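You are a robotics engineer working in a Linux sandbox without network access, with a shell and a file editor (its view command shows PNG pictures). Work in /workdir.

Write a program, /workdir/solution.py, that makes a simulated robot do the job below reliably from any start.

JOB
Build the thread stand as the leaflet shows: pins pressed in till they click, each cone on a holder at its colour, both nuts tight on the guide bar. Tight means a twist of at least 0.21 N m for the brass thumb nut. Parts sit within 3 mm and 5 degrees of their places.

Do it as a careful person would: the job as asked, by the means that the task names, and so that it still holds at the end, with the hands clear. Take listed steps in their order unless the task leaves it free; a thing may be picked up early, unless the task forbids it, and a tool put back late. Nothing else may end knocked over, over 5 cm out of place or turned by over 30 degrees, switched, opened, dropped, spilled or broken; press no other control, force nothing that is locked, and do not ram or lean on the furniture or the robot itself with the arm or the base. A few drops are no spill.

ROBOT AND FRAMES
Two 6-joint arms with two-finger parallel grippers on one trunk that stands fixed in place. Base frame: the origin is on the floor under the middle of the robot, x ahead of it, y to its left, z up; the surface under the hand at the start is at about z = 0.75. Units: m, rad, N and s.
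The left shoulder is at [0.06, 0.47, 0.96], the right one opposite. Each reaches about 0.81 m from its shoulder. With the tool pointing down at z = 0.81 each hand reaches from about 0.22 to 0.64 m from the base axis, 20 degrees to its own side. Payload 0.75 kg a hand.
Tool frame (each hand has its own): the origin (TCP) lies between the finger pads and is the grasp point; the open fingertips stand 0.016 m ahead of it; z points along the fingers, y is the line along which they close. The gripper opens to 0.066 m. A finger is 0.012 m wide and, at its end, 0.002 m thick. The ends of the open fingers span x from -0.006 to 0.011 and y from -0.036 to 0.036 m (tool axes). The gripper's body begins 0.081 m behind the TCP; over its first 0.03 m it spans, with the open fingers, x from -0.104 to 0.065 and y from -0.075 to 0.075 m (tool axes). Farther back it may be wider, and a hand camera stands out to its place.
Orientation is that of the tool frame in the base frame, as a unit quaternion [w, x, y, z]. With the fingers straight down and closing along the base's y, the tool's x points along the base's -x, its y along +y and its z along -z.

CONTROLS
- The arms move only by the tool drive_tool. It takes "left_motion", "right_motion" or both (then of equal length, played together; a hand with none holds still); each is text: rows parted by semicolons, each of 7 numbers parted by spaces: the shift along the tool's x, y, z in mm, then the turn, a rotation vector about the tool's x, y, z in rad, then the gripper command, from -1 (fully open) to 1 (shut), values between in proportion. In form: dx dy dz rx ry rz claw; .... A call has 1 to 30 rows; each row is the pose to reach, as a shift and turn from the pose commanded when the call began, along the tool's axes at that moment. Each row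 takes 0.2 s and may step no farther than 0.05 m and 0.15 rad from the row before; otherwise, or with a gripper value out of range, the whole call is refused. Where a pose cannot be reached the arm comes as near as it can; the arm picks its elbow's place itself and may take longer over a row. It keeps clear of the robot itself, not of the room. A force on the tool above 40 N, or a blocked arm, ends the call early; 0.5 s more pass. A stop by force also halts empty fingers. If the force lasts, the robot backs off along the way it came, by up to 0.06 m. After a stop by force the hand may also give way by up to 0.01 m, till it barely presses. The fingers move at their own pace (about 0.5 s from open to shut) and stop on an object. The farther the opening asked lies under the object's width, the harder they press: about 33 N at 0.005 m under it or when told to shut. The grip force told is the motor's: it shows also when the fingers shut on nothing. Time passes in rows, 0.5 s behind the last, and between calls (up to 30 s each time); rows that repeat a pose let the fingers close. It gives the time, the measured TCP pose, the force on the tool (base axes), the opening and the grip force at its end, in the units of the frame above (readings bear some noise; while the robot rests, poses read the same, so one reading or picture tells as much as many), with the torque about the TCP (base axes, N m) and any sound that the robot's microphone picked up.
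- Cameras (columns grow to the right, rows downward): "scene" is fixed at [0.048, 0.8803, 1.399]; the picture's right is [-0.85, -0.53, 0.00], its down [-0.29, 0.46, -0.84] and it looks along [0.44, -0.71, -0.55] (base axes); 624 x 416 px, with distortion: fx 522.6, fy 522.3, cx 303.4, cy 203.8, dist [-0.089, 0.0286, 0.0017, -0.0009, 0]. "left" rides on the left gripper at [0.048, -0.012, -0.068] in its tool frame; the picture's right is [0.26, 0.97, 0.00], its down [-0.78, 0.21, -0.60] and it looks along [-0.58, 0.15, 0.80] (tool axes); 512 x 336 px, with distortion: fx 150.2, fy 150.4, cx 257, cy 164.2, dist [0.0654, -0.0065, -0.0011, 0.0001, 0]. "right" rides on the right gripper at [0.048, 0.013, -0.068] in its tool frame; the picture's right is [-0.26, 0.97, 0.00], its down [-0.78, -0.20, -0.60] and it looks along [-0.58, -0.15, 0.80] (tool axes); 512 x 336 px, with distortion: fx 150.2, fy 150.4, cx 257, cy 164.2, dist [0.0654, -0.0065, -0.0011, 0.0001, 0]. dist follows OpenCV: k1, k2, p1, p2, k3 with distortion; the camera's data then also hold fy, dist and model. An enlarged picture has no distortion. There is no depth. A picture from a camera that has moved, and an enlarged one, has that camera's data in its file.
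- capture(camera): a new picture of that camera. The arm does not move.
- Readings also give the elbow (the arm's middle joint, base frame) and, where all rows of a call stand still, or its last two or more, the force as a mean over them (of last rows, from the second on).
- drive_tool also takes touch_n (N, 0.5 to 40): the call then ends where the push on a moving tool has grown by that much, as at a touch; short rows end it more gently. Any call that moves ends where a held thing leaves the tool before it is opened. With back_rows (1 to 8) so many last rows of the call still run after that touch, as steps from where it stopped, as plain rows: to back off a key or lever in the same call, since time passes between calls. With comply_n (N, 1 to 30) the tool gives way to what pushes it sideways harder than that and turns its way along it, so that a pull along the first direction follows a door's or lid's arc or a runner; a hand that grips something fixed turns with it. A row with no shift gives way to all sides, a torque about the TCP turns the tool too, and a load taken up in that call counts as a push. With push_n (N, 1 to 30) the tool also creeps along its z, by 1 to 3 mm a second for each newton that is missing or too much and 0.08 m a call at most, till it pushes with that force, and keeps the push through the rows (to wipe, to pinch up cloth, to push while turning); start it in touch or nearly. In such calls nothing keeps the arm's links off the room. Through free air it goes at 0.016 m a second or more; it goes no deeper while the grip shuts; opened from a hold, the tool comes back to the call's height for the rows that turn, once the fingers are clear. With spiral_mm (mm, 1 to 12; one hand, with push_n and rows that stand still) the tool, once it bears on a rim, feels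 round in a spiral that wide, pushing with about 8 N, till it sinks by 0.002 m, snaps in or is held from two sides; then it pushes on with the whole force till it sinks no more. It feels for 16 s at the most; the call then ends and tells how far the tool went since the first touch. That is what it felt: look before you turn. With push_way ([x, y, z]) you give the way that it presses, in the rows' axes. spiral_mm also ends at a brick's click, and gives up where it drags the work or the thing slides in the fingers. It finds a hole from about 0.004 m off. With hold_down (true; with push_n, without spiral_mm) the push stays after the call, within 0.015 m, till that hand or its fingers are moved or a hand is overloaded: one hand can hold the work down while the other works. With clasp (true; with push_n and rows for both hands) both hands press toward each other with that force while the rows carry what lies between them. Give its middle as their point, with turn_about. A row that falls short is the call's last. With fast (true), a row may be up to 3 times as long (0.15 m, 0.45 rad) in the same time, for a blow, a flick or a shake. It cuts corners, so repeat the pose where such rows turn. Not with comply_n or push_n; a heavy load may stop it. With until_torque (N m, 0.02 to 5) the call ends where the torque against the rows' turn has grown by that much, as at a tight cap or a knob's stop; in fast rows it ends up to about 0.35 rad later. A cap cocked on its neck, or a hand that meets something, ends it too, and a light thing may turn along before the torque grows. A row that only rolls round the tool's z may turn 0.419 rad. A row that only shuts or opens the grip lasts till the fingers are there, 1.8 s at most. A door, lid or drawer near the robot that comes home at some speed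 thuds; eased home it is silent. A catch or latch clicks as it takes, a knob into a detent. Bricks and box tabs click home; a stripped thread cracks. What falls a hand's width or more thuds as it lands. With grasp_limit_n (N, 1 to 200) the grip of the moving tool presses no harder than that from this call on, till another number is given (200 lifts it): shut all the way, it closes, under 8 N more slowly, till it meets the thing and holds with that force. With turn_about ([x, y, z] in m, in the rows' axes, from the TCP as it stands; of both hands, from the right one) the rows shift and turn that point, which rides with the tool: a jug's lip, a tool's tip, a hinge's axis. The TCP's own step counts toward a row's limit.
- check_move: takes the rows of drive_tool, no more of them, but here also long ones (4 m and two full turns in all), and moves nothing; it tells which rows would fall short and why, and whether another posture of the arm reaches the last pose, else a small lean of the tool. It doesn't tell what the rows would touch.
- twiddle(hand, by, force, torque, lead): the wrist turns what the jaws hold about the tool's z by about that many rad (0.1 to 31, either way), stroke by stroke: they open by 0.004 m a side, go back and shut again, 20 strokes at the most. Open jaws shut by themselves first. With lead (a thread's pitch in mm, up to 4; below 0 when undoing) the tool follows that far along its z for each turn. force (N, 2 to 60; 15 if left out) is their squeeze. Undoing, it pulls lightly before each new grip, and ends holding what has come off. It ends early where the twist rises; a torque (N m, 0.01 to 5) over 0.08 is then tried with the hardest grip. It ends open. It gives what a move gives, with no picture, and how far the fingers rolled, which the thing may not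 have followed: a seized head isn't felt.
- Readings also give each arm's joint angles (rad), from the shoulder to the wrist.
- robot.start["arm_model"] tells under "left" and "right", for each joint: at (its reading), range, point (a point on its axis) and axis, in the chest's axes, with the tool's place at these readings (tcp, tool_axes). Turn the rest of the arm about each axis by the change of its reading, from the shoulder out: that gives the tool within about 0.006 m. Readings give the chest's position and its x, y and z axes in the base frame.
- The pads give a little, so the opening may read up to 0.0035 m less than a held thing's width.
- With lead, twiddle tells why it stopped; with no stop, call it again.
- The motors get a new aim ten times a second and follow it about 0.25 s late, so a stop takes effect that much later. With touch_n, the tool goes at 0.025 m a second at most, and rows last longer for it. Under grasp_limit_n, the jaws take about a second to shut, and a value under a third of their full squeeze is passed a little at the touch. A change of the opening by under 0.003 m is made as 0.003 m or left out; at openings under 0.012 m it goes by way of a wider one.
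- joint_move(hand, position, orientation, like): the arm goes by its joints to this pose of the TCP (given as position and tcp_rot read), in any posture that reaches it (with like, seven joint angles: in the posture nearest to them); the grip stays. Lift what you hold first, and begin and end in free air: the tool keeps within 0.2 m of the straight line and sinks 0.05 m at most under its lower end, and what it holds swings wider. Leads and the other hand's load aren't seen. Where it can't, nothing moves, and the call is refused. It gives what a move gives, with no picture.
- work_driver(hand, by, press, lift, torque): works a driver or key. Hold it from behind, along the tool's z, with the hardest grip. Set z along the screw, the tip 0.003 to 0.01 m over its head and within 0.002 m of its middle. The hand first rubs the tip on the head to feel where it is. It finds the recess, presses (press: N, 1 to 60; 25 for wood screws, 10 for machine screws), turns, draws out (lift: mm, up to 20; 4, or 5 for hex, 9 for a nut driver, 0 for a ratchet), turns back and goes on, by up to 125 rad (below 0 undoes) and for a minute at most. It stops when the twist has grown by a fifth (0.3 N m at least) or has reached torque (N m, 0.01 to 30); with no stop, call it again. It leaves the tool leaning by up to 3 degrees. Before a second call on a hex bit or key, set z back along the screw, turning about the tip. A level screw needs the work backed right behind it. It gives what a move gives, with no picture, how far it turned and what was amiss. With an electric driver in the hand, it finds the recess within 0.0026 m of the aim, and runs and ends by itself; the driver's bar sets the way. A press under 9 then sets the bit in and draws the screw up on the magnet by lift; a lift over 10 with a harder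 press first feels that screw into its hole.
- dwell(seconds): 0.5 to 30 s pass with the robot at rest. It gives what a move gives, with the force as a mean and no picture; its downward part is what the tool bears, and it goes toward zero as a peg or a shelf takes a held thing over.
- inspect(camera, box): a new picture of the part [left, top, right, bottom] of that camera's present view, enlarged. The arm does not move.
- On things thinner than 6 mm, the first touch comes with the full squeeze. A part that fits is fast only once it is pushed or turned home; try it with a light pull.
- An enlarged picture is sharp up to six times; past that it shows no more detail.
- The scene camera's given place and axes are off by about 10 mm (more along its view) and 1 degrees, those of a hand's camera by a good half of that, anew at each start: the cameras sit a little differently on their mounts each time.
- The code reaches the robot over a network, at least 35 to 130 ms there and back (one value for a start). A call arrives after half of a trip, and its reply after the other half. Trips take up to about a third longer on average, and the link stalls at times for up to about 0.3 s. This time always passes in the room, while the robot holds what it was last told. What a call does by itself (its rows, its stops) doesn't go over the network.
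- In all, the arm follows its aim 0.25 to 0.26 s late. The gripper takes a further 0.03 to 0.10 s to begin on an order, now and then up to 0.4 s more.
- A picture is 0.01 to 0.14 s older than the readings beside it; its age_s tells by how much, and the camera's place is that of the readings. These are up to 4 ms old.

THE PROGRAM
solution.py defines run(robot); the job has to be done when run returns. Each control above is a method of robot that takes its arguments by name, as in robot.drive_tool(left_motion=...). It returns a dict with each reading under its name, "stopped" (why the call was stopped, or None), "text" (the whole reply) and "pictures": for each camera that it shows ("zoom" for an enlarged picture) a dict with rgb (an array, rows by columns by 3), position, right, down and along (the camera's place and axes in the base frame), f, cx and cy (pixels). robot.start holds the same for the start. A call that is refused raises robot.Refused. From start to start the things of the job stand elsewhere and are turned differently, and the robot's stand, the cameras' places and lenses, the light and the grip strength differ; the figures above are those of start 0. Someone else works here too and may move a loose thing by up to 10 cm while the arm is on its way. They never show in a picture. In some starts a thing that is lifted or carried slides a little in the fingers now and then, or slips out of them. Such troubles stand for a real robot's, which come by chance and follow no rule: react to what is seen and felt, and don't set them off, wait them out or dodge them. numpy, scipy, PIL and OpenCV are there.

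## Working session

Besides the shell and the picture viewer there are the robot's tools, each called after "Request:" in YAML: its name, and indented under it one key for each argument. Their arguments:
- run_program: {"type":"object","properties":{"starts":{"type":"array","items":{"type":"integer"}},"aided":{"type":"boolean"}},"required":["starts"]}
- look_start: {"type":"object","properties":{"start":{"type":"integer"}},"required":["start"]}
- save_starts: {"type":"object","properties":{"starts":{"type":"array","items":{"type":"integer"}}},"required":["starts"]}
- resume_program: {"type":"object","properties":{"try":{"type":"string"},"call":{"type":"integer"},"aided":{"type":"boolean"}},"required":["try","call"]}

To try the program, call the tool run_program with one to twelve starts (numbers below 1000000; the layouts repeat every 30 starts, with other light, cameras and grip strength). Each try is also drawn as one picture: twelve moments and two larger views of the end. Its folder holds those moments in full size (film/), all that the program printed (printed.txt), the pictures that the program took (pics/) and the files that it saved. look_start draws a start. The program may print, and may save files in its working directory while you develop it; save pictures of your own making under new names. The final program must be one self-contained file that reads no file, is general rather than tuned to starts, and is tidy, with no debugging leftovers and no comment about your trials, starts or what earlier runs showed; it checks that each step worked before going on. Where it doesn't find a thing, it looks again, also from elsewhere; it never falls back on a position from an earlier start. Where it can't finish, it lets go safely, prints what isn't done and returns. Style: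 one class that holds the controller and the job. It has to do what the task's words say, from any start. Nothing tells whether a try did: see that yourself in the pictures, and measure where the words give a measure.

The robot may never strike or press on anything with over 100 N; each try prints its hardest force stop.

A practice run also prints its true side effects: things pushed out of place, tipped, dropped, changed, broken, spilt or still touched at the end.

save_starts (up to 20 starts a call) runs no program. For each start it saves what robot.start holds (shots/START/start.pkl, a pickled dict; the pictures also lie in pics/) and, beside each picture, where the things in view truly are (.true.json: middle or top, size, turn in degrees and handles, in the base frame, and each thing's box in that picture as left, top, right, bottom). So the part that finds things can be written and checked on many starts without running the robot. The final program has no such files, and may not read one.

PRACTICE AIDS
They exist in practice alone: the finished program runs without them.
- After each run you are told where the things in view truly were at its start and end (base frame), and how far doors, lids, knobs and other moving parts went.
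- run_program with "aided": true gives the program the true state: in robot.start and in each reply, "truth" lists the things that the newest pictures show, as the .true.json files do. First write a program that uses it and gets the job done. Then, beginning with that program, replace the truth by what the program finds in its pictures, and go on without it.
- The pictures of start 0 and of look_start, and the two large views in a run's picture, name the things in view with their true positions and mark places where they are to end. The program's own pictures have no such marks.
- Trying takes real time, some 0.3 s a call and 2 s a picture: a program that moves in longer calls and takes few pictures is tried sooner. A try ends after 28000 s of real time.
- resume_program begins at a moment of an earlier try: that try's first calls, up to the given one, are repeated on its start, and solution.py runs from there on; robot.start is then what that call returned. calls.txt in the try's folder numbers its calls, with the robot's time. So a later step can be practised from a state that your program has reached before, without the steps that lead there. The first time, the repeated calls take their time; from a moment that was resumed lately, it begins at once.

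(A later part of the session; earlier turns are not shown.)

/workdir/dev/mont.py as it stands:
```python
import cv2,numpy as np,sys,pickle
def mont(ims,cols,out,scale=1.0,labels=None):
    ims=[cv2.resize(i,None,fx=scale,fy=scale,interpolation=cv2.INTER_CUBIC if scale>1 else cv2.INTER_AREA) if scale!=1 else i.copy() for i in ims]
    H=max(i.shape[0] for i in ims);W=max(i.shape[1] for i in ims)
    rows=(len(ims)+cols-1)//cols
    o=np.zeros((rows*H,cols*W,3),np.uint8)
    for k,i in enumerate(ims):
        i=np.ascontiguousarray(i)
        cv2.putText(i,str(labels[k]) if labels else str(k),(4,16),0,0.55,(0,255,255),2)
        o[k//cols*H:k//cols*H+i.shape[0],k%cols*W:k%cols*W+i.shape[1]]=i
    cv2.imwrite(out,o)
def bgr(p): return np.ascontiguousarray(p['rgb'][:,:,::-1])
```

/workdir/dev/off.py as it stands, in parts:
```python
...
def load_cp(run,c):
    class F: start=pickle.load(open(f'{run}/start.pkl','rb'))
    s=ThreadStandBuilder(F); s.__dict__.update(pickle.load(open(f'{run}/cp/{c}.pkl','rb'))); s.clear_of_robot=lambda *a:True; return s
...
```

```bash
cd /workdir && cat src/b_arm.py; cat dev/t_run.py dev/t_common.py dev/full.py dev/dropfull.py; cat /tmp/a.py; cat sumlog.sh; cat dev/ed.py
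```

```text
class ThreadStandBuilder:
    """The controller of both arms, and the job."""

    def __init__(self, robot):
        self.robot = robot
        self.reading = robot.start
        self.arms = {hand: self.new_arm(hand) for hand in HANDS}
        self.base, self.base_lost = None, False
        self.parts, self.fixtures = [], []
        self.sightings, self.stations = [], []
        self.free = self.zone = None
        self.clicked = False

    # ---------------------------------------------------------------- kinematics

    def new_arm(self, hand):
        start = self.robot.start
        model = start["arm_model"][hand]
        chest = pose(square_up(np.array(start["chest axes"]).T), start["chest position"])
        tool = chest @ pose(square_up(np.array(model["tool_axes"]).T), model["tcp"])
        picture = start["pictures"][hand]
        return SimpleNamespace(
            hand=hand, side=1 if hand == "left" else -1, rest_tool=tool,
            rest=np.array(model["at"])[JOINTS], limits=np.array(model["range"])[JOINTS],
            points=apply(chest, np.array(model["point"])[JOINTS]),
            axes=unit(np.array(model["axis"])[JOINTS]) @ chest[:3, :3].T,
            nominal_mount=inverse(self.read_tool(hand)) @ self.read_camera(picture),
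            mount=np.zeros(6), offsets=np.zeros(6), sense=np.zeros(6), aim=None, opening=OPEN,
            white=np.full(3, np.percentile(picture["rgb"].min(2), 97)), held=None, in_hand=None, parked=False)

    def read_tool(self, hand):
        w, x, y, z = self.reading[hand + "_tcp_rot"]
        return pose(Rotation.from_quat([x, y, z, w]).as_matrix(), self.reading[hand + "_position"])

    @staticmethod
    def read_camera(picture):
        axes = np.array([picture["right"], picture["down"], picture["along"]]).T
        return pose(square_up(axes), picture["position"])

    @staticmethod
    def chain(arm, angles):
        """The tool's pose at these joint angles, with a point on each joint's axis, and the axes."""
        rot, place, points, axes = np.eye(3), np.zeros(3), [], []
        for point, axis, turn in zip(arm.points, arm.axes, angles - arm.rest):
            points.append(rot @ point + place)
            axes.append(rot @ axis)
            rot = rot @ rotation(axis * turn)
            place = points[-1] - rot @ point
        return pose(rot, place) @ arm.rest_tool, np.array(points), np.array(axes)

    def solve(self, arm, target, angles):
        """The joint angles near the given ones that put the tool at target, or None."""
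        for _ in range(30):
            tool, points, axes = self.chain(arm, angles)
            error = np.r_[target[:3, 3] - tool[:3, 3], rotvec(target[:3, :3] @ tool[:3, :3].T)]
            if np.abs(error).max() < 2e-6:
                return angles
            jacobian = np.c_[np.cross(axes, tool[:3, 3] - points), axes].T
            step = np.linalg.solve(jacobian.T @ jacobian + 1e-7 * np.eye(6), jacobian.T @ error)
            angles = angles + step * min(1.0, 0.5 / np.abs(step).max())
        return None

    def nearest(self, arm, target, angles):
        """The motors' angles near the given ones that bring the tool as near to target as their ranges let them."""
        low, high = np.maximum(arm.limits[:, 0] + 0.06, [-4, -4, 0.45, -4, -4, -4]), arm.limits[:, 1] - 0.06
        solved = self.solve(arm, target, angles + arm.offsets)
        if solved is not None and ((solved - arm.offsets > low) & (solved - arm.offsets < high)).all():
            return solved - arm.offsets

        def misses(x):
            return to_twist(inverse(target) @ self.chain(arm, x + arm.offsets)[0]) * [1, 1, 1, 0.03, 0.03, 0.03]

        fit = least_squares(misses, np.clip(angles, low, high), bounds=(low, high))
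        if np.linalg.norm(fit.fun) > 0.02:
            raise Setback(f"the {arm.hand} arm does not reach {np.round(target[:3, 3], 3)}")
        return fit.x

    def motor_angles(self, arm, tool=None):
        """The motors' angles, finer than they are read, from a read pose of the tool."""
        coarse = np.array(self.reading[arm.hand + "_joint angles"])[JOINTS]
        fine = self.solve(arm, self.read_tool(arm.hand) if tool is None else tool, coarse)
        return coarse if fine is None else fine

    def tool(self, arm):
        """Where the tool truly is."""
        return self.chain(arm, self.motor_angles(arm) + arm.offsets)[0]

    def lag(self, arm, angles, sense, push=0.0):
        """How far the joints rest from their aims after moving in the given senses, pushing down so hard."""
        tool, points, axes = self.chain(arm, angles)
        weights = [(7.85, (points[1] + points[2]) / 2, 2), (7.85, (points[2] + points[4]) / 2, 3),
                   (8.83, apply(tool, (0.005, 0, -0.11)), 6), (-push, tool[:3, 3], 6)]
        torque = np.zeros(6)
        for weight, centre, joints in weights:
            torque[:joints] += (axes * np.cross(centre - points, -weight * UP)).sum(1)[:joints]
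        return SAG * torque - sense * (FRICTION + LOAD_FRICTION * np.abs(torque))

    # ---------------------------------------------------------------- motion

    def call(self, control, **arguments):
        reply = getattr(self.robot, control)(**arguments)
        if "left_position" in reply:
            self.reading = reply
            self.clicked |= "snap" in reply["text"]
        return reply

    def gap(self, arm):
        return self.reading[arm.hand + "_finger_gap"]

    def grips(self, arm, kind):
        return 0.55 * KINDS[kind].width < self.gap(arm) < KINDS[kind].width + 0.011

    def force(self, arm):
        return np.array(self.reading.get(arm.hand + "_mean force") or self.reading[arm.hand + "_ft_force"])

    @staticmethod
    def rows(arm, twists, gap=None):
        claw = 1 - 2 * (arm.opening if gap is None else gap) / OPEN
        text = "; ".join(" ".join(f"{value:.5f}" for value in (*(row[:3] * 1000), *row[3:], claw)) for row in twists)
        return {arm.hand + "_motion": text}

    def guess_aim(self, arm):
        """Estimates the pose that is commanded from where the joints have come to rest."""
        angles = self.motor_angles(arm)
        arm.aim = self.chain(arm, angles - self.lag(arm, angles, arm.sense))[0]

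    def lead(self, arm, path, pushes=None):
        """The poses to command for a path of true poses, leading each joint by its sag and friction."""
        if arm.aim is None:
            self.guess_aim(arm)
        angles, sense, steps = self.motor_angles(arm), arm.sense, []
        for target, push in zip(path, np.zeros(len(path)) if pushes is None else pushes):
            step = self.nearest(arm, target, angles) - angles
            sense = np.clip(sense + step / 0.001, -1, 1)
            angles = angles + step
            steps.append(self.chain(arm, angles - self.lag(arm, angles, sense, push))[0])
        arm.sense = sense
        return steps

    def play(self, arms, aims, **options):
        """Commands a list of poses to each of the arms, in step."""
        queue = list(zip(*aims))
        while queue:
            rows = [np.zeros((len(arms), 6))]
            while queue and len(rows) <= 30:
                row = np.array([to_twist(inverse(arm.aim) @ aim) for arm, aim in zip(arms, queue[0])])
                if len(rows) > 1 and np.linalg.norm(row[:, 3:], axis=1).max() > 2.8:
                    break
                parts = np.ceil((np.linalg.norm((row - rows[-1]).reshape(-1, 2, 3), axis=2) / [0.049, 0.145]).max())
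                rows.append(rows[-1] + (row - rows[-1]) / max(parts, 1))
                if parts <= 1:
                    queue.pop(0)
            motions = {}
            for arm, twists in zip(arms, np.swapaxes(rows[1:], 0, 1)):
                motions.update(self.rows(arm, twists))
                arm.aim = arm.aim @ from_twist(twists[-1])
            reply = self.call("drive_tool", **motions, **options)
            if reply["stopped"] or "out of reach" in reply["text"]:
                for arm in arms:
                    arm.aim = None
                raise Setback(f"a move was cut short: {reply['stopped'] or 'out of reach'}")
            for arm in arms:
                if arm.held is not None and not self.grips(arm, arm.held.kind):
                    raise Setback(f"the {arm.held.kind} has slipped from the fingers")

    def follow(self, arm, path, pushes=None, **options):
        """Drives through true poses, one a row."""
        self.play([arm], [self.lead(arm, path, pushes)], **options)

    def line(self, start, target, step):
        turn = np.linalg.norm(rotvec(inverse(start) @ target))
        count = int(np.ceil(max(np.linalg.norm(target[:3, 3] - start[:3, 3]) / step, turn / 0.1) - 1e-3))
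        return [blend(start, target, t) for t in eased(count + (count > 1))]

    def move(self, arm, *targets, step=0.035, **options):
        """Straight lines through the targets."""
        path = [self.tool(arm)]
        for target in targets:
            path += self.line(path[-1], target, step)
        self.follow(arm, path[1:] or path, **options)
        self.note_rest(arm)

    def note_rest(self, arm):
        """After a move through free air, draws the tracked aim towards what the joints show."""
        if self.force(arm)[2] > 7:
            return
        tracked = arm.aim
        self.guess_aim(arm)
        far = np.abs(to_twist(inverse(tracked) @ arm.aim) / [1, 1, 1, 3, 3, 3]).max() > 0.008
        arm.aim = blend(tracked, arm.aim, 1.0 if far else 0.3)

    def grip(self, arm, gap, force=200):
        """Opens or shuts the fingers to a gap, pressing no harder than force."""
        arm.opening = gap
        self.call("drive_tool", **self.rows(arm, [np.zeros(6)] * 3), grasp_limit_n=force)

    def wound(self, arm):
        """How far the last joint is turned about the tool's z."""
        return -arm.side * self.motor_angles(arm)[5]

    def roll(self, arm, turn, **options):
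        """Turns the last joint alone. Returns whether the turn was stopped."""
        if arm.aim is None:
            self.guess_aim(arm)
        twists = np.linspace(np.zeros(6), [0, 0, 0, 0, 0, turn], int(abs(turn) / 0.4) + 2)[1:]
        reply = self.call("drive_tool", **self.rows(arm, twists), **options)
        arm.aim = self.read_tool(arm.hand) if reply["stopped"] else arm.aim @ from_twist(twists[-1])
        if "out of reach" in reply["text"]:
            arm.aim = None
            raise Setback("the hand cannot turn here")
        return bool(reply["stopped"])

    # ---------------------------------------------------------------- pictures

    def camera(self, arm, angles, offsets=None, mount=None):
        offsets, mount = (arm.offsets, arm.mount) if offsets is None else (offsets, mount)
        return self.chain(arm, angles + offsets)[0] @ from_twist(mount) @ arm.nominal_mount

    def view_of(self, arm, picture, angles, gap):
        """A picture of a hand's camera with its lens and its true pose."""
        return SimpleNamespace(
            picture=picture, rgb=picture["rgb"].astype(np.float32), f=picture["f"], fy=picture.get("fy", picture["f"]),
            cx=picture["cx"], cy=picture["cy"], dist=np.array(picture.get("dist", np.zeros(5)), float),
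            angles=angles, pose=self.camera(arm, angles), tool=self.chain(arm, angles + arm.offsets)[0],
            gap=gap, arm=arm, white=arm.white)

    def lens(self, arm):
        """A hand's camera as it stands now, without taking a picture."""
        return self.view_of(arm, self.robot.start["pictures"][arm.hand], self.motor_angles(arm), self.gap(arm))

    def view(self, arm, box=None):
        """Takes a picture, or an enlarged one of a box in it."""
        if box is None:
            picture = self.robot.capture(camera=arm.hand)["pictures"][arm.hand]
        else:
            picture = self.robot.inspect(camera=arm.hand, box=[int(v) for v in box])["pictures"]["zoom"]
        angles = self.motor_angles(arm, self.read_camera(picture) @ inverse(arm.nominal_mount))
        return self.view_of(arm, picture, angles, self.gap(arm))

    def zoom(self, arm, points, margin=0.006):
        """A picture enlarged as far as it can be to show the points."""
        lens = self.lens(arm)
        size = np.array(lens.rgb.shape[1::-1], float)
        border = lens.f * margin / np.linalg.norm(points - lens.pose[:3, 3], axis=1)[:, None]
        pixels = project(lens, points)
        low, high = np.clip((pixels - border).min(0), 0, size), np.clip((pixels + border).max(0), 0, size)
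        half = size / 2 * max(((high - low) / size).max(), 1 / 6)
        if half[0] > 0.45 * size[0]:
            return self.view(arm)
        middle = np.clip((low + high) / 2, half, size - half)
        return self.view(arm, np.r_[middle - half, middle + half])

def _r(a,n=1): return '['+' '.join(f'{x:.{n}f}' for x in np.ravel(a))+']'
def _P(P): return 'None' if P is None else f'{_r(P[:3,3]*1000)} ax {_r(np.degrees(P[:2,2]))} yaw {np.degrees(heading(P)):.0f}'
_fit=fit_shape; _fitb=fit_base; S=None; LOG=None
def fit_shape(views,shape,guess,frame,spread,balls=(),**kw):
    f=_fit(views,shape,guess,frame,spread,balls,**kw); kind=[k for k in SHAPES if SHAPES[k] is shape or HELD_SHAPES[k] is shape][0]
    if views and sys._getframe(1).f_code.co_name not in ('find','find_rod'):
        n=S.keep(list(views),kind,fit=(kind,guess,frame,spread,np.array(balls,np.float32),f))
        S.log(f'      #{n} {kind}',_P(f.pose),f'sh {f.share:.2f} mv',_r((f.pose[:3,3]-guess[:3,3])*1000))
    return f
def fit_base(view,guess,frame,spread,reaches,balls=()):
    f=_fitb(view,guess,frame,spread,reaches,balls); n=S.keep(view,'base',base=(guess,frame,spread,reaches,np.array(balls,np.float32),f))
    S.log(f'      #{n} base n {f.count} sh {f.share:.2f} mv',_r(to_twist(inverse(frame)@f.pose@inverse(guess)@frame)*[1000,1000,1000,57,57,57])); return f
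def _wrap(name,before=None,after=None):
    old=getattr(ThreadStandBuilder,name)
    def new(self,*a,**k):
        if before: before(self,*a,**k)
        r=old(self,*a,**k)
        if after: after(self,r,*a,**k)
        return r
    setattr(ThreadStandBuilder,name,new)
def _say(s,*a): s.log(*a); print(f"{s.reading['time']:.0f} c{s.ncalls}",*a)
_wrap('move',after=lambda s,r,arm,*T,**k: s.state(arm,'    move',T[-1]))
_wrap('travel',after=lambda s,r,arm,T,*a,**k: s.state(arm,f'    travel {arm.hand} {_r(T[:3,3],3)} {_r(np.degrees(tool_angles(T)),0)}',T))
_wrap('grip',after=lambda s,r,arm,*T,**k: s.state(arm,'    grip'))
_wrap('peck',after=lambda s,r,arm,T,d: s.state(arm,f'   peck {r*1000:.1f}',T))
_wrap('advance',before=lambda s,k,i: (s.checkpoint(),s.log('ADVANCE',k,i)))
_wrap('place_base',before=lambda s: (s.checkpoint(),[s.log(' part',p.kind,p.colour,_P(p.pose)) for p in s.parts],s.log('base',_P(s.base))),after=lambda s,r: s.log('BASE',_P(s.base)))
_wrap('best_station',after=lambda s,r: s.log('STATION',_P(r[0]),r[1] is not None and [_r(np.degrees(tool_angles(s.base@h)),0) for h in r[1]]))
_wrap('plan_leg',after=lambda s,r,p,g: s.log(' LEG',p.kind,_P(p.pose),r and f'cost {r.cost:.1f} {r.arm.hand} grasp {r.grasp[2,3]*1000:.0f} {_r(np.degrees(tool_angles(p.pose@r.grasp)),0)} to {r.seat} {_P(r.pose)}'))
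_wrap('is_home',after=lambda s,r,p: s.log('  SITS',p.kind,r,_P(inverse(s.seat_stop(p.kind,p.seat).pose)@p.pose)))
_wrap('press',before=lambda s,arm,T,*a: setattr(s,'_pt',T),after=lambda s,r,arm,T,*a: (s.state(arm,f'  PRESS {s.clicked}',T),setattr(s,'_pt',None)))
_wrap('follow',after=lambda s,r,arm,path,pushes=None,**k: getattr(s,'_pt',None) is not None and s.state(arm,f'     press {pushes[-1]:.0f} lead {_r((path[-1]-s._pt)[:2,3]*1000)}',s._pt))
_wrap('see_foot',after=lambda s,r,arm,m: s.log('     foot',_r(1000*(apply(s.tool(arm),arm.in_hand[:3,3])-apply(s.base,m)))))
_wrap('find',after=lambda s,r,v,kind,col,*a: s.log('  FIND',kind,col,s.keep(v,'find') if len(v)==4 else '',[_P(p) for p in r]))
_wrap('find_rod',after=lambda s,r,v,kind,z: s.log('  FIND',kind,s.keep(v,'rod',kind=kind,zone=z),_P(r)))
_wrap('dislodge',before=lambda s,p: s.log('  RAKE',p.kind,_P(p.pose)))
_wrap('calibrate',after=lambda s,r: s.log('   calib',_P(s.base)))
_wrap('call',after=lambda s,r,c,**k: (lambda e: e and s.log('   reply',c,e))([l for l in r['text'].split('\n') if not l.startswith(('left_','right_','chest','time')) and 'joints allow' not in l and not l.startswith('stops so far')]))
_wrap('twist',after=lambda s,r,arm: s.log('  TIGHT',r,f'{s.wound(arm):.2f}'))
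_wrap('lose',before=lambda s,p,*a: s.log('  LOSE',p.kind,p.colour,p.seat,_P(p.pose)))
_wrap('feel_down',after=lambda s,r,arm,d: s.state(arm,'  FELT'))
def _init(self,*a):
    Exception.__init__(self,*a); _say(S,'!!',type(self).__name__,*a)
Unfinished.__init__=_init
class _Counter:
    def __init__(s,robot,start): s._r=robot; s.start=start; s.Refused=robot.Refused
    def __getattr__(s,name):
        f=getattr(s._r,name)
        def g(**k): S.ncalls+=1; return f(**k)
        return g
import sys
def run(robot):
    global S,LOG
    import time,traceback,pickle; t0=time.time(); np.set_printoptions(suppress=True,linewidth=200); LOG=open('log.txt','w')
    now=start=robot.start
    global RESUME
    if now['time']>0.5:
        import glob
        for f in sorted(glob.glob('/workdir/runs/*/cp/index')):
            for l in open(f):
                c,t,*p=map(float,l.split())
                if abs(t-now['time'])<0.3 and np.abs(np.r_[now['left_position'],now['right_position']]-p).max()<0.003: RESUME=(f.split('/')[3],int(c))
        print('resume',RESUME)
    if 'RESUME' in globals(): start=pickle.load(open(f'/workdir/runs/{RESUME[0]}/start.pkl','rb'))
    pickle.dump(start,open('start.pkl','wb'))
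    S=s=ThreadStandBuilder(_Counter(robot,start)); s.ncalls=0
    if 'RESUME' in globals():
        s.__dict__.update(pickle.load(open(f'/workdir/runs/{RESUME[0]}/cp/{RESUME[1]}.pkl','rb'))); s.reading=now; s.clicked=False
        for p in s.parts:
            p.__dict__.setdefault('last_pose',None); p.__dict__.setdefault('blocked',False); p.last_seen=np.array([.45,.35,.75]) if p.last_seen is None else p.last_seen
        if 'left_position' not in now: s.reading=start; s.call('dwell',seconds=0.5)
    try: main(s,s.arms['right'],s.arms['left'])
    except Exception as e: print(repr(e) if isinstance(e,(Unfinished,KeyError)) else traceback.format_exc()[-600:]); s.log(traceback.format_exc())
    s.checkpoint(); print('done',[int(sum(p.done for p in s.of(k))) for k in SEATS],'wall',int(time.time()-t0),'cpu',int(time.process_time()),'sim',s.reading['time'])
    # ---- dev only
    def log(self,*a):
        print(f"{self.reading['time']:.0f} c{self.ncalls}",*a,file=LOG,flush=True)
    def state(self,arm,msg='',ref=None):
        t=self.tool(arm); L=self.reading; h=arm.hand
        if ref is None: s=f'{_r(t[:3,3]*1000)}'
        else: s=f'err {_r((t[:3,3]-ref[:3,3])*1000)} {_r(np.degrees(rotvec(t[:3,:3]@ref[:3,:3].T)))}'
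        self.log(msg,s,'F',_r(self.force(arm),0),'gap',L[h+'_finger_gap'])
    def keep(self,v,tag='',**kw):
        n=self.nkept=getattr(self,'nkept',0)+1
        import pickle,os; os.makedirs('k',exist_ok=True)
        def cp(v):
            d={k:x for k,x in v.__dict__.items() if k not in('distances','fingers','rgb','colours','picture','arm')}
            return SimpleNamespace(**d,hand=v.arm.hand if hasattr(v,'arm') else 'scene',jpg=cv2.imencode('.jpg',v.rgb.astype(np.uint8),[1,97,cv2.IMWRITE_JPEG_SAMPLING_FACTOR,cv2.IMWRITE_JPEG_SAMPLING_FACTOR_444])[1])
        V=v if isinstance(v,list) else [v]
        pickle.dump(dict(views=[cp(u) for u in V],tag=tag,**kw),open(f'k/{n}.pkl','wb')); return n
    def scene(self,P,half=52,tag='scene'):
        st=self.robot.start['pictures']['scene']
        v=SimpleNamespace(f=st['f'],fy=st['fy'],cx=st['cx'],cy=st['cy'],dist=st['dist'],pose=self.read_camera(st))
        u=project(v,np.array(P)); u=np.clip(u,[half,half*.66],[624-half,416-half*.66])
        p=self.robot.inspect(camera='scene',box=[int(x) for x in (u[0]-half,u[1]-half*.66,u[0]+half,u[1]+half*.66)])['pictures']['zoom']
        return self.keep(SimpleNamespace(rgb=p['rgb'].astype(np.float32),f=p['f'],fy=p['f'],cx=p['cx'],cy=p['cy'],dist=np.zeros(5),pose=self.read_camera(p)),tag)
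    def checkpoint(self):
        import pickle,os; os.makedirs('cp',exist_ok=True)
        d={k:v for k,v in self.__dict__.items() if k not in('robot','reading')}
        d['sightings']=[(SimpleNamespace(**{k:x for k,x in v.__dict__.items() if k not in('distances','fingers','rgb','colours','picture')}),f,i) for v,f,i in self.sightings]
        pickle.dump(d,open(f'cp/{self.ncalls}.pkl','wb'))
        print(self.ncalls,self.reading['time'],*self.reading['left_position'],*self.reading['right_position'],file=open('cp/index','a'),flush=True)
    def of(self,kind): return [p for p in self.parts if p.kind==kind]
def main(s,R,Lf):
    if not s.parts: s.survey()
    if not any(p.seat is not None for p in s.parts): s.place_base()
    for kind, seats in SEATS.items():
        side = 1 if kind in ("holder", "cone") else -1
        for index in np.argsort(side * apply(s.base, seats)[:, 1]):
            if not any(p.done and p.kind==kind and p.seat==index for p in s.parts): s.fill(kind, index)
        if kind==globals().get('STOP'): break
    for arm in s.arms.values(): s.park(arm)
_rnd=np.random.default_rng(SEED); _dropped=[]
def _mount(s,arm,seat,index,final):
    part=arm.held
    tip=DROPS[part.kind].pop(0) if DROPS.get(part.kind) else None
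    if tip is not None:
        s.park(s.arms[HANDS[arm.hand=='left']])
        lack,path=s.route(arm,s.holding(arm,s.base@seat,KINDS[part.kind].depth+0.03),0.03)
        n=int(len(path)*_rnd.uniform(0.45,0.8))
        path=[p@pose(rotation([0,-tip*min(k/(n-4),1),0])) for k,p in enumerate(path)]
        s.follow(arm,path[1:n-2]); arm.held=None; arm.opening=min(KINDS[part.kind].width+0.01,OPEN)
        s.follow(arm,path[n-2:n]); s.grip(arm,0); arm.held=part
        raise Setback('TEST DROP '+part.kind)
    return _old_mount(s,arm,seat,index,final)
_old_mount=ThreadStandBuilder.mount; ThreadStandBuilder.mount=_mount
def main(s,R,Lf):
    if not s.parts: s.survey()
    if not any(p.seat is not None for p in s.parts): s.place_base()
    for kind, seats in SEATS.items():
        side = 1 if kind in ("holder", "cone") else -1
        for index in np.argsort(side * apply(s.base, seats)[:, 1]):
            if not any(p.done and p.kind==kind and p.seat==index for p in s.parts): s.fill(kind, index)
        if kind==globals().get('STOP'): break
    for arm in s.arms.values(): s.park(arm)
import sys; sys.path.insert(0,'/workdir/dev')
from off import *
def ends(views,kind,P):
    L=RODS[kind][0]; m=middle_of(kind,P); out=[]
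    for way in (-1,1):
        pts=m+way*P[:3,2]*(L/2+np.array([-0.026,-0.02,-0.014,-0.008,-0.003,0.005,0.008,0.011,0.014]))[:,None]; r=[]
        for v in views:
            if unhidden(v,pts,()).all():
                c=sample(cv2.GaussianBlur(v.rgb,(0,0),2),project(v,pts)); r.append(np.linalg.norm(np.median(c[:5],0)-np.median(c[5:],0))/v.white.mean())
        out.append(np.median(r) if r else np.nan)
    return out
last=None
for run,n,kind,P,sh,err in sorted(pickle.load(open('/tmp/rods.pkl','rb')),key=lambda r:(r[5]>0.012,-r[4])):
    d=load_kept(run,n); e=ends(d['views'],kind,P); m=middle_of(kind,P)
    if err<0.012 or sh>0.56: print(f'{run[5:8]}/{n} {kind} {err*1000:.0f} sh {sh:.2f} ends {e[0]:.2f} {e[1]:.2f} rs {rod_scores(d["views"],kind,m[None],P[None,:3,2])[0]:.2f} t{np.degrees(tilt_of(P)):.0f}',np.round(m[:2]*1000).astype(int))
#!/bin/bash
grep -h '!!\|LEG\|SITS\|STATION\|BASE\|LOSE\|FIND\|RAKE\|TIGHT\|reply' runs/$1/log.txt | grep -v snap | sed 's/ ax \[-\?0.0 -\?0.0\]//g; s/\.[0-9]\([] ]\)/\1/g' | cut -c1-170
def sub(f,a,b):
    f='/workdir/src/'+f; s=open(f).read(); assert s.count(a)==1,(f,a,s.count(a)); open(f,'w').write(s.replace(a,b))
def func(f,name,new):
    """replace a method by name"""
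    import re
    f='/workdir/src/'+f; s=open(f).read(); m=re.search(r'^( *)def '+name+r'\(.*?(?=^\1(?:def |@|# ---)|^\S|\Z)',s,re.S|re.M); assert m,name
    old=m.group(0); tail=old[len(old.rstrip('\n')):]
    open(f,'w').write(s[:m.start()]+new.strip('\n')+tail+s[m.end():])
```

```bash
cd /workdir && python3 /tmp/a.py; cat /tmp/gather.py; ls runs | tail -12; cat dev/off.py
```

```text
058/30 pin 3 sh 0.90 ends 0.16 0.34 rs 0.63 t0 [373 168]
058/45 mast 3 sh 0.85 ends 1.08 0.58 rs 0.58 t90 [388  10]
058/48 mast 12 sh 0.79 ends 0.62 0.05 rs 0.38 t94 [ 370 -339]
059/23 pin 1 sh 0.78 ends 0.27 0.25 rs 0.76 t89 [322  99]
059/31 pin 1 sh 0.75 ends 0.17 0.33 rs 0.65 t90 [322  98]
058/26 pin 2 sh 0.73 ends 0.76 0.72 rs 0.36 t91 [413 -24]
059/35 pin 2 sh 0.73 ends 0.84 0.70 rs 0.47 t89 [415 -12]
058/34 pin 3 sh 0.72 ends 0.79 0.65 rs 0.44 t90 [413 -25]
058/26 pin 2 sh 0.70 ends 0.44 0.69 rs 0.61 t73 [428  -5]
060/80 pin 5 sh 0.69 ends 0.21 0.21 rs 0.55 t89 [477  51]
059/31 pin 9 sh 0.69 ends 0.76 0.74 rs 0.47 t91 [412 -13]
060/86 pin 9 sh 0.68 ends 0.50 0.25 rs 0.42 t76 [413 -11]
058/42 pin 3 sh 0.67 ends 1.01 0.70 rs 0.42 t87 [414 -23]
058/42 pin 7 sh 0.65 ends 0.12 0.26 rs 0.21 t87 [ 537 -104]
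059/71 pin 6 sh 0.65 ends 0.33 0.17 rs 0.45 t90 [475  57]
059/31 pin 2 sh 0.65 ends 0.46 0.46 rs 0.50 t89 [478  54]
058/22 pin 6 sh 0.65 ends 0.30 0.50 rs 0.39 t79 [419 -23]
059/35 pin 4 sh 0.65 ends 0.20 0.73 rs 0.58 t86 [488 -63]
059/35 pin 3 sh 0.64 ends 0.22 0.27 rs 0.58 t90 [480  50]
058/34 pin 2 sh 0.64 ends 0.68 0.72 rs 0.77 t89 [301 -10]
058/22 pin 9 sh 0.64 ends 0.41 0.39 rs 0.50 t90 [409 -24]
060/92 pin 3 sh 0.64 ends 0.17 0.42 rs 0.52 t86 [491 -63]
060/80 pin 10 sh 0.61 ends 0.15 0.82 rs 0.29 t79 [418  -5]
058/42 pin 10 sh 0.58 ends nan 0.09 rs 0.53 t90 [303   2]
059/35 pin 12 sh 0.56 ends 0.39 0.80 rs 0.47 t71 [410 -14]
058/42 pin 12 sh 0.56 ends 0.61 0.78 rs 0.54 t101 [411 -33]
058/34 pin 11 sh 0.53 ends 0.40 0.71 rs 0.34 t92 [309   1]
060/83 pin 95 sh 0.90 ends 0.30 0.44 rs 0.58 t0 [347 188]
058/45 mast 19 sh 0.82 ends 0.06 0.39 rs 0.57 t90 [385 -10]
058/48 mast 23 sh 0.74 ends 0.07 0.15 rs 0.47 t89 [ 377 -320]
059/71 pin 14 sh 0.68 ends 0.90 0.49 rs 0.29 t91 [411  -6]
060/92 pin 154 sh 0.66 ends 0.34 0.02 rs 0.41 t89 [ 563 -198]
058/48 mast 36 sh 0.66 ends 0.27 0.04 rs 0.44 t90 [ 383 -308]
060/92 pin 159 sh 0.65 ends 0.03 0.32 rs 0.38 t87 [ 605 -172]
058/22 mast 180 sh 0.63 ends 0.16 nan rs 0.34 t90 [ 316 -206]
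058/45 mast 226 sh 0.63 ends 0.18 0.93 rs 0.43 t90 [ 317 -205]
059/71 pin 19 sh 0.61 ends 0.34 0.09 rs 0.05 t88 [485  69]
058/22 mast 353 sh 0.60 ends 0.01 0.37 rs 0.18 t89 [411  19]
060/80 pin 19 sh 0.60 ends 0.30 0.13 rs 0.03 t95 [486  69]
060/86 pin 20 sh 0.60 ends 0.52 0.41 rs 0.27 t99 [407 -16]
058/26 mast 444 sh 0.60 ends 0.01 0.34 rs -0.13 t90 [404 115]
059/35 pin 16 sh 0.59 ends 0.08 0.26 rs 0.33 t97 [483  67]
058/22 mast 194 sh 0.59 ends nan 0.79 rs 0.34 t90 [ 316 -185]
059/77 pin 17 sh 0.59 ends 0.52 0.58 rs 0.35 t67 [410  -3]
059/71 pin 26 sh 0.58 ends 0.16 0.03 rs 0.03 t82 [421  11]
059/68 pin 15 sh 0.58 ends 0.27 0.84 rs 0.36 t102 [407 -13]
058/48 mast 103 sh 0.58 ends nan 0.14 rs 0.27 t91 [322 -69]
058/48 mast 117 sh 0.57 ends 0.69 nan rs 0.26 t90 [302 -69]
059/31 pin 16 sh 0.57 ends 0.30 0.42 rs 0.62 t91 [328 114]
060/92 pin 174 sh 0.57 ends 0.29 0.17 rs 0.40 t82 [ 608 -189]
058/34 pin 17 sh 0.57 ends 0.52 0.44 rs 0.42 t109 [408 -31]
060/92 pin 163 sh 0.57 ends 0.25 0.30 rs 0.44 t93 [ 585 -194]
059/68 pin 114 sh 0.57 ends 0.38 0.87 rs 0.42 t86 [356 207]
060/92 pin 165 sh 0.56 ends 0.31 0.20 rs 0.36 t88 [ 595 -189]
058/38 pin 132 sh 0.56 ends 0.07 0.71 rs 0.06 t90 [ 297 -139]
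058/22 pin 16 sh 0.56 ends 0.31 0.43 rs 0.34 t70 [415 -11]
058/45 mast 27 sh 0.56 ends 0.35 0.11 rs 0.45 t91 [410  17]
import sys,time,re; sys.path.insert(0,'/workdir/dev')
import off
from off import *
F=off.fit_shape; R=[]
def fs(*a): f=F(*a); R.append(f); return f
off.fit_shape=fs
T59=np.array([(0.322,0.099,0.772),(0.478,0.052,0.756),(0.415,-0.014,0.756),(0.491,-0.061,0.756)])
jobs=[]
for run,ns in (('runs/059_start120',(23,31,35,68,71,77)),('runs/060_start120',(80,83,86,89,92))):
    cps=[int(l.split()[0]) for l in open(run+'/cp/index')]
    for m in re.finditer(r'c(\d+)   FIND pin (\d+)',open(run+'/log.txt').read()):
        c,n=int(m[1]),int(m[2])
        if n in ns: jobs.append((run,n,max(x for x in cps if x<c-5),'pin',T59))
for n,c,kind in ((22,99,'pin'),(26,131,'pin'),(30,163,'pin'),(34,194,'pin'),(42,257,'pin'),(45,289,'mast'),(48,320,'mast'),(22,99,'mast'),(26,131,'mast'),(34,194,'mast'),(38,225,'pin')): jobs.append(('runs/058_start120',n,c,kind,None))
out=[]
for run,n,c,kind,T in jobs:
    s=load_cp(run,c); d=load_kept(run,n); R.clear()
    if T is None:
        T=np.array(list({tuple(x['centre']) for t_ in d['truth'] for x in t_ or [] if kind in x['name']})+[(9,9,9)]); d['zone']=s.zone&(np.linalg.norm(GRID-d['spot'][:2],axis=2)<0.135)
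    s.parts=[p for p in s.parts if p.pose is not None and not (p.kind=='pin' and tilt_of(p.pose)>0.5)]
    s.find_rod(d['views'],kind,d['zone']&ndimage.binary_erosion(s.zone,iterations=8)); R.sort(key=lambda f:-f.share); seen=[]
    for f in R:
        mm=middle_of(kind,f.pose)
        if f.share>0.5 and all(np.linalg.norm(mm-o)>0.012 for o in seen): seen.append(mm); out.append((run,n,kind,f.pose,f.share,np.linalg.norm(T-mm,axis=1).min()))
pickle.dump(out,open('/tmp/rods.pkl','wb'))
053_start127
053_start134
053_start140
053_start145
053_start148
054_start134
055_start148
056_start145
057_start145
058_start120
059_start120
060_start120
import sys,pickle,glob,os
sys.path.insert(0,'/workdir/dev')
src=''.join(open(f).read() for f in sorted(glob.glob('/workdir/src/*.py')) if not os.path.basename(f).startswith('z'))
exec(compile(src,'/workdir/dev/_all.py','exec')); open('/workdir/dev/_all.py','w').write(src)
from mont import mont
class Fake:
    def __init__(s,n): s.start=pickle.load(open(f'/workdir/shots/{n}/start.pkl','rb'))
def builder(n): return ThreadStandBuilder(Fake(n))
def bgr(v): return np.ascontiguousarray(v.rgb.astype(np.uint8)[:,:,::-1])
def draw(v,uv,ok=None,scale=2,im=None,col=None):
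    if im is None: im=cv2.resize(bgr(v),None,fx=scale,fy=scale,interpolation=cv2.INTER_CUBIC)
    for i,q in enumerate(np.reshape(uv,(-1,2))):
        if abs(q).max()<3000: cv2.circle(im,tuple(int(x) for x in ((q+.5)*scale-.5)*16),int(16*1.2),col or ((0,255,0) if ok is None or ok[i] else (0,0,255)),-1,cv2.LINE_AA,4)
    return im
np.set_printoptions(suppress=True,linewidth=170)
def over(v,kind,P,im=None,scale=1,col=(0,255,0),balls=()):
    if im is None: im=cv2.resize(bgr(v),None,fx=scale,fy=scale,interpolation=cv2.INTER_CUBIC)
    e,w=usable_edges(v,SHAPES[kind] if isinstance(kind,str) else kind,P,balls)
    for q in project(v,e[:,:3]): cv2.circle(im,tuple(int(x) for x in ((q+.5)*scale-.5)*16),10,col,-1,cv2.LINE_AA,4)
    return im
def rep(f):
    return f'{np.round(f.pose[:3,3]*1000,1)} ax {np.round(np.degrees(f.pose[:2,2]),1)} yaw {np.degrees(heading(f.pose)):.1f} share {f.share:.2f} n {f.count:.0f} strain {f.strain:.1f} doubt {np.round(f.doubt[:3]*1000,2)} {np.round(np.degrees(f.doubt[3:]),2)}'
def load_survey(run):
    n=int(run.split('start')[-1]); s=builder(n%30); d=pickle.load(open(run+'/survey.pkl','rb'))
    s.arms=d['arms']; s.stations=d['stations']; s.sightings=d['sightings']; s.base=s.stations[-1]
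    for v in d['views']: v.rgb=v.rgb.astype(np.float32)
    return s,d['views']
def mosaic(views,z=TABLE):
    P=level_grid(z).reshape(-1,3); A=[]
    for v in views:
        ok=unhidden(v,P,()); c=np.full((len(P),3),np.nan); u=project(v,P[ok])
        c[ok]=np.stack([ndimage.map_coordinates(v.rgb[...,k],u[:,::-1].T,order=1) for k in range(3)],1)*205/v.white; A.append(c)
    import warnings; warnings.simplefilter('ignore')
    return np.ascontiguousarray(np.nan_to_num(np.nanmedian(A,0)).clip(0,255).reshape(*GRID.shape[:2],3).astype(np.uint8)[::-1,::-1,::-1])
def gpx(p,k=1): return (int((GRID.shape[1]-1-(p[1]-GRID[0,0,1])/CELL+.5)*k),int((GRID.shape[0]-1-(p[0]-GRID[0,0,0])/CELL+.5)*k))
def load_kept(run,i):
    d=pickle.load(open(f'{run}/k/{i}.pkl','rb'))
    for v in d['views']: v.rgb=cv2.imdecode(v.jpg,1).astype(np.float32)
    return d
def load_cp(run,c):
    class F: start=pickle.load(open(f'{run}/start.pkl','rb'))
    s=ThreadStandBuilder(F); s.__dict__.update(pickle.load(open(f'{run}/cp/{c}.pkl','rb'))); s.clear_of_robot=lambda *a:True; return s
def of(s,k): return [p for p in s.parts if p.kind==k]
import json
def load_pics(run,s,count):
    views=[]; last={h:None for h in HANDS}
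    for f in sorted(glob.glob(run+'/pics/*.json')):
        b=os.path.basename(f); n=int(b.split('_')[0]); hand=b.split('_')[1][:-5]
        if n==0 or hand not in HANDS: continue
        d=json.load(open(f)); d['rgb']=cv2.imread(f[:-4]+'png')[:,:,::-1].copy(); arm=s.arms[hand]
        T=s.read_camera(d)@inverse(arm.nominal_mount); a=arm.rest.copy() if last[hand] is None else last[hand]
        for t in s.sweep(arm,s.chain(arm,a)[0],T,0.05): a=s.solve(arm,t,a)
        a=s.solve(arm,T,a); last[hand]=a; views.append(s.view_of(arm,d,a,OPEN))
        if len(views)==count: break
    return views
```

```bash
cd /workdir && sed -n 1,218p src/a2_shapes.py
```

```text
# -------------------------------------------------------------------- shapes of the parts

def make_shape(profile, rings=(), spacing=0.004):
    """A solid from its sections (z, half width, squareness[, half length]) in mm, foot first.

    rings are circles (x, z, radius, facing up or down) on its flat faces.
    """
    table = np.array([(*row, row[1])[:4] if len(row) > 2 else (*row, 0, row[1]) for row in profile], float)
    z, half_y, square, half_x = (table * [0.001, 0.001, 1, 0.001]).T
    angle = np.arange(32) * np.pi / 16
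    circle = np.c_[np.cos(angle), np.sin(angle)]
    outline = np.where(square[:, None, None] > 0, circle / np.abs(circle).max(1)[:, None], circle)
    grid = np.dstack([outline * np.c_[half_x, half_y][:, None], np.tile(z[:, None], 32)])
    ahead = np.roll(grid, -1, 1)
    faces = unit(np.cross(ahead[:-1] - grid[1:], ahead[1:] - grid[:-1]))
    capped = np.concatenate([np.tile(-UP, (1, 32, 1)), faces, np.tile(UP, (1, 32, 1))])
    segments = np.vstack([np.dstack([grid, ahead, capped[:-1], capped[1:]]).reshape(-1, 12),
                          np.dstack([grid[:-1], grid[1:], np.roll(faces, 1, 1), faces]).reshape(-1, 12)])
    edges = []
    for a, b, one, other in segments.reshape(-1, 4, 3):
        count = int(np.ceil(np.linalg.norm(b - a) / spacing))
        if count and one @ other < 0.9999:
            edge = line_edge(a, b, count, 0.5 / count)
            edges.append(np.c_[edge, np.tile(np.r_[one, other, np.linalg.norm(b - a) / count], (count, 1))])
    for x, height, radius, facing in rings:
        edge = ring_edge(np.array([x, 0, height]) / 1000, radius / 1000, 24)
        edges.append(np.c_[edge, np.tile(np.r_[facing * UP, -facing * UP * 1e-3, radius / 3800], (24, 1))])
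    return SimpleNamespace(z=z + 1e-7 * np.arange(len(z)), half_x=half_x, half_y=half_y, square=square,
                           height=z[-1], edges=np.vstack(edges), grid=grid)


def inside(shape, points, skin):
    """Whether points, in the shape's frame, lie deeper in it than skin."""
    x, y, z = np.moveaxis(points, -1, 0)
    deep = np.ones(z.shape, bool)
    for level in (z - skin, z + skin):
        u = np.abs(x) / np.maximum(np.interp(level, shape.z, shape.half_x, 0, 0) - skin, 1e-9)
        v = np.abs(y) / np.maximum(np.interp(level, shape.z, shape.half_y, 0, 0) - skin, 1e-9)
        deep &= np.where(np.interp(level, shape.z, shape.square) > 0.5, np.maximum(u, v), np.hypot(u, v)) < 1
    return deep


def visible_edges(shape, place, eye):
    """The outlines and sharp edges of a shape at a place as seen from eye, and the length of each."""
    edges = shape.edges
    sight = unit(apply(inverse(place), eye) - edges[:, :3])
    one, other = (sight * edges[:, 6:9]).sum(1) > 0, (sight * edges[:, 9:12]).sum(1) > 0
    sharp = (edges[:, 6:9] * edges[:, 9:12]).sum(1) < 0.78
    painted = np.linalg.norm(edges[:, 9:12], axis=1) < 0.5
    keep = np.where(painted, one, (one != other) | (sharp & one))
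    edges, sight = edges[keep], sight[keep]
    steps = np.geomspace(0.0006, 0.12, 30)
    clear = ~inside(shape, edges[:, None, :3] + sight[:, None] * steps[:, None], 0.0002).any(1)
    return moved_edge(place, edges[clear, :6]), edges[clear, 12]


HOLDER = [(0, 30), (4, 30), (4, 19.8), (39.5, 16.6), (43, 14)]
SHAPES = {
    "pin": make_shape([(0, 2.3), (1.2, 3.5), (10, 3.5), (10, 6), (75.7, 6), (80, 4)], spacing=0.002),
    "holder": make_shape(HOLDER, [(0, 43, 6.45, 1), (0, 0, 6.45, -1)]),
    "cone": make_shape([(0, 26.7), (9, 24.2), (11.3, 27.3), (21, 27.2), (95.8, 18.5), (95.8, 14.9), (106, 13.8)],
                       [(0, 106, 11.3, 1), (0, 0, 24, -1)]),
    "mast": make_shape([(0, 7, 1), (185.8, 7, 1), (185.8, 3), (204.5, 3), (206, 2.15)]),
    "bar": make_shape([(0, 12, 1, 150), (8, 12, 1, 150)],
                      [(x, 8, 4, 1) for x in (-135, 135)] + [(x, 8, 7, 1) for x in (-99, -33, 33, 99)], 0.008),
    "stud": make_shape([(-12, 3), (-1.5, 3), (0, 2.15)], spacing=0.001),
    "nut": make_shape([(0, 8), (5.2, 8), (7.6, 13.7), (16.4, 13.7), (17.5, 12.7)],
                      [(0, 17.5, 3.3, 1), (0, 0, 3.3, -1)], 0.002),
}

# The rubber holder squashes between the fingers, which close along its y.
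HELD_SHAPES = {**SHAPES, "holder": make_shape([(1.016 * z - 0.35, 0.971 * r, 0, 1.013 * r) for z, r in HOLDER],
                                              [(0, 43.35, 6.4, 1)])}


# -------------------------------------------------------------------- fitting shapes to pictures

def finger_mask(view):
    """The pixels that the gripper's own fingers cover."""
    mask = np.zeros(view.rgb.shape[:2], np.uint8)
    outline = np.array(FINGER) / 1000
    for side in (-1, 1):
        points = apply(view.tool, (outline + [0, view.gap / 2, 0]) * [1, side, 1])
        hull = cv2.convexHull(np.clip(project(view, points), -5000, 5000).astype(np.int32))
        cv2.fillConvexPoly(mask, hull, 1)
    return mask


def edge_distances(view):
    """For each of 8 directions, how many pixels it is to the nearest edge that runs that way."""
    if not hasattr(view, "distances"):
        smooth = cv2.GaussianBlur(view.rgb, (0, 0), 1.1)
        gx, gy = (cv2.Sobel(smooth, cv2.CV_32F, k, 1 - k) for k in (1, 0))
        xx, yy, xy = ((a * b).sum(2) for a, b in ((gx, gx), (gy, gy), (gx, gy)))
        angle, size = 0.5 * np.arctan2(2 * xy, xx - yy), 4 * np.sqrt(xx + yy)
        floor = max(np.percentile(size, 25), 6)
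        edges = cv2.Canny((size * np.cos(angle)).astype(np.int16), (size * np.sin(angle)).astype(np.int16),
                          2.5 * floor, 5 * floor, L2gradient=True) > 0
        view.noise = floor / 32
        view.distances = np.array([
            cv2.distanceTransform((~(edges & (np.cos(2 * angle - k * np.pi / 4) > 0.77))).astype(np.uint8),
                                  cv2.DIST_L2, 3) for k in range(8)])
    return view.distances


def unhidden(view, points, balls):
    """Which points a view shows, past the fingers and the balls."""
    eye, pixels = view.pose[:3, 3], project(view, points)
    if not hasattr(view, "fingers"):
        view.fingers = finger_mask(view)
    keep = in_picture(view, pixels) & (apply(inverse(view.pose), points)[:, 2] > 0.02)
    keep[keep] = view.fingers[tuple(pixels[keep, ::-1].astype(int).T)] == 0
    if len(balls):
        keep &= ~in_the_way(eye, points, balls)
    return keep


def usable_edges(view, shape, place, balls):
    """The edges of a shape that a view can show, with their weights."""
    edge, length = visible_edges(shape, place, view.pose[:3, 3])
    keep = unhidden(view, edge[:, :3], balls)
    edge, length = edge[keep], length[keep]
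    ends = [project(view, edge[:, :3] + t * edge[:, 3:] * length[:, None]) for t in (0, 1)]
    return edge, np.minimum(np.linalg.norm(ends[1] - ends[0], axis=1) / 5, 1)


def fit_base(view, guess, frame, spread, reaches, balls=()):
    """The pose of the base near guess that fits a view, and the edge points that were found."""
    light, spread, x = view.rgb.min(2), np.array(spread, float), np.zeros(6)

    def placed(x):
        return frame @ from_twist(x * spread) @ inverse(frame) @ guess

    for reach in reaches:
        edge = BASE_EDGES[unhidden(view, apply(placed(x), BASE_EDGES[:, :3]), balls)]
        if len(edge) < 4:
            return SimpleNamespace(pose=guess, count=0, tried=0, share=0.0)
        pixels, normals = edge_pixels(view, moved_edge(placed(x), edge))
        found, strength = find_steps(light, pixels, normals, reach)
        miss, step = ((found - pixels) * normals).sum(1), np.zeros(6)
        slope = np.stack([((project(view, apply(placed(x + d), edge[:, :3])) - pixels) * normals).sum(1) / 0.01
                          for d in 0.01 * np.eye(6)], 1)
        for width in reach * np.geomspace(1, 0.25, 7):
            trust = (strength > 6) / (1 + ((miss - slope @ step) / width) ** 2) ** 2
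            step = np.linalg.solve(slope.T @ (slope * trust[:, None]) + np.eye(6), slope.T @ (trust * miss) - x)
        x = x + step
    good = (strength > 6) & (np.abs(miss - slope @ step) < 0.5 * reach)
    return SimpleNamespace(pose=placed(x), count=good.sum(), tried=len(good), share=good.mean(),
                           points=edge[good, :3], pixels=found[good], normals=normals[good])


def fit_shape(views, shape, guess, frame, spread, balls=()):
    """The pose of a shape near guess that best explains the edges in the views.

    spread tells how far it may lie off, along and about the axes of frame. The result holds the
    pose and the share of the shape's edges that were found there.
    """
    random, spread = np.random.default_rng(0), np.array(spread, float)

    def placed(x):
        return frame @ from_twist(x * spread) @ inverse(frame) @ guess

    def linearised(x):
        rows = []
        for view in views:
            edge_distances(view)
            edge, weight = usable_edges(view, shape, placed(x), balls)
            pixels, normals = edge_pixels(view, edge)
            local = apply(inverse(placed(x)), edge[:, :3])
            slopes = [(project(view, apply(placed(x + d), local)) - pixels) / 0.01 for d in 0.01 * np.eye(6)]
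            if len(edge):
                rows.append((view, pixels, normals, np.stack(slopes, -1), weight))
        return rows

    def refined(x, reaches):
        share = 0.0
        for reach in reaches:
            rows = []
            for view, pixels, normals, slopes, weight in linearised(x):
                found, strength = find_steps(view.rgb, pixels, normals, reach)
                rows.append((((found - pixels) * normals).sum(1), (slopes * normals[:, :, None]).sum(1), weight,
                             strength > 2.5 * view.noise))
            if not rows:
                break
            (miss, slope, weight, strong), step = map(np.concatenate, zip(*rows)), np.zeros(6)
            for _ in range(5):
                trust = weight * strong / (1 + ((miss - slope @ step) / (0.35 * reach if reach < 4 else reach)) ** 2) ** 2
                step = np.linalg.solve(slope.T @ (slope * trust[:, None]) + np.eye(6), slope.T @ (trust * miss) - x)
            x = x + step
            share = (weight * strong * (np.abs(miss - slope @ step) < 1.2)).sum() / (weight.sum() + 1e-9)
        return SimpleNamespace(pose=placed(x), share=share)

    x, cloud = np.zeros(6), random.normal(size=(2400, 6)) * 1.2
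    for shrink in 0.6 ** np.arange(7):
        cost, total = np.zeros(len(cloud)), 1e-9
        for view, pixels, normals, slopes, weight in linearised(x):
            maps = edge_distances(view)
            way = np.round(np.arctan2(normals[:, 1], normals[:, 0]) * 8 / np.pi).astype(int) % 8
            alike = np.abs(normals @ normals.T) > 0.85
            weight = weight / (alike @ weight + 1) ** 0.6
            pick = np.argsort(random.random(len(weight)) / (weight + 1e-9))[:130]
            weight, way = weight * weight.sum() / (weight[pick].sum() + 1e-9), way[pick]
            moved = (pixels[pick, :, None] + slopes[pick] @ (cloud - x).T + 0.5).astype(int)
            distance = maps[way[:, None], np.clip(moved[:, 1], 0, maps.shape[1] - 1),
                            np.clip(moved[:, 0], 0, maps.shape[2] - 1)]
            limit = np.clip(0.5 * shrink * np.sqrt((slopes ** 2).sum(2).mean()), 2.5, 14)
            cost += weight[pick] @ np.minimum(distance / limit, 1)
            total += weight[pick].sum()
        best = cloud[np.argsort(cost / total + 0.004 * (cloud ** 2).sum(1))[:40]]
        x = best[0]
        cloud = np.vstack([best, best[random.integers(0, 40, 900)] + 0.3 * shrink * random.normal(size=(900, 6))
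                           + 0.3 * (best[random.integers(0, 40, 900)] - best[random.integers(0, 40, 900)])])

    near = refined(x, (3, 2, 2))
    wide = refined(x, (12, 8, 5, 3, 2, 2)) if near.share < 0.85 else near
    return wide if wide.share > near.share + 0.04 else near
```

```bash
cd /workdir && ./sumlog.sh 060_start120 | tail -32; python3 - <<'E'
import sys; sys.path.insert(0,'/workdir/dev')
from off import *
s=load_cp('runs/060_start120',int(open('runs/060_start120/cp/index').readlines()[-1].split()[0]))
print(s.arms['right'].limits.T, s.arms['right'].offsets)
E
```

```text
528 c271 !! Setback a pin is not where it was
546 c282   FIND pin 77 None
573 c292   FIND pin 80 None
601 c302   FIND pin 83 None
628 c312   FIND pin 86 None
656 c322   FIND pin 89 None
682 c332   FIND pin 92 [549 -258 757] ax [12 56] yaw 78
682 c332  LEG pin [549 -258 757] ax [12 56] yaw 78 cost 17 right grasp 42 [78 0 0] to None [350 -530 756] ax [57 0] yaw 0
694 c337 !! Setback a pin lies otherwise than it seemed
698 c339  LEG pin [569 -166 761] ax [-12 -55] yaw 78 cost 8 right grasp 57 [-102 -38 -0] to 2 [347 115 756] ax [-0 0] yaw 16
710 c343 !! Setback the right arm does not reach [ 0.557 -0.229  0.839]
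714 c345  LEG pin [555 -241 759] ax [12 55] yaw 79 cost 20 right grasp 42 [77 -6 -0] to None [350 -530 756] ax [57 0] yaw 0
736 c352 !! Setback a pin lies otherwise than it seemed
740 c354  LEG pin [419 -51 755] ax [-5 57] yaw 96 cost 24 right grasp 42 [96 1 -15] to None [350 -530 756] ax [57 0] yaw 0
740 c354 !! Setback the right arm does not reach [ 0.386 -0.044  0.889]
744 c356  LEG pin [419 -51 755] ax [-5 57] yaw 96 cost 24 right grasp 42 [96 1 -15] to None [350 -530 756] ax [57 0] yaw 0
744 c356 !! Setback the right arm does not reach [ 0.382 -0.048  0.894]
748 c358  LEG pin [419 -51 755] ax [-5 57] yaw 96 cost 24 right grasp 42 [96 1 -15] to None [350 -530 756] ax [57 0] yaw 0
748 c358 !! Setback the right arm does not reach [ 0.379 -0.047  0.899]
751 c360  LEG pin [419 -51 755] ax [-5 57] yaw 96 cost 24 right grasp 42 [96 1 -15] to None [350 -530 756] ax [57 0] yaw 0
751 c360 !! Setback the right arm does not reach [ 0.379 -0.047  0.899]
754 c362  LEG pin [419 -51 755] ax [-5 57] yaw 96 cost 24 right grasp 42 [96 1 -15] to None [350 -530 756] ax [57 0] yaw 0
754 c362 !! Setback the right arm does not reach [ 0.379 -0.047  0.899]
757 c364  LEG pin [419 -51 755] ax [-5 57] yaw 96 cost 24 right grasp 42 [96 1 -15] to None [350 -530 756] ax [57 0] yaw 0
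757 c364 !! Setback the right arm does not reach [ 0.379 -0.047  0  ]
760 c366  LEG pin [419 -51 755] ax [-5 57] yaw 96 cost 24 right grasp 42 [96 1 -15] to None [350 -530 756] ax [57 0] yaw 0
760 c366 !! Setback the right arm does not reach [ 0.379 -0.047  0  ]
762 c368  LEG pin [419 -51 755] ax [-5 57] yaw 96 cost 24 right grasp 42 [96 1 -15] to None [350 -530 756] ax [57 0] yaw 0
762 c368 !! Setback the right arm does not reach [ 0.379 -0.047  0  ]
765 c370  LEG pin [419 -51 755] ax [-5 57] yaw 96 cost 24 right grasp 42 [96 1 -15] to None [350 -530 756] ax [57 0] yaw 0
765 c370 !! Setback the right arm does not reach [ 0.379 -0.047  0  ]
768 c372 !! Unfinished a pin could not be fitted
[[-3.05433 -1.81514  0.03491 -3.05433 -1.8326  -3.05433]
 [ 3.05433  1.22173  3.10669  3.05433  2.19911  3.05433]] [ 0.02772542  0.01167413 -0.00891798 -0.05738112 -0.02611578 -0.00654486]
```

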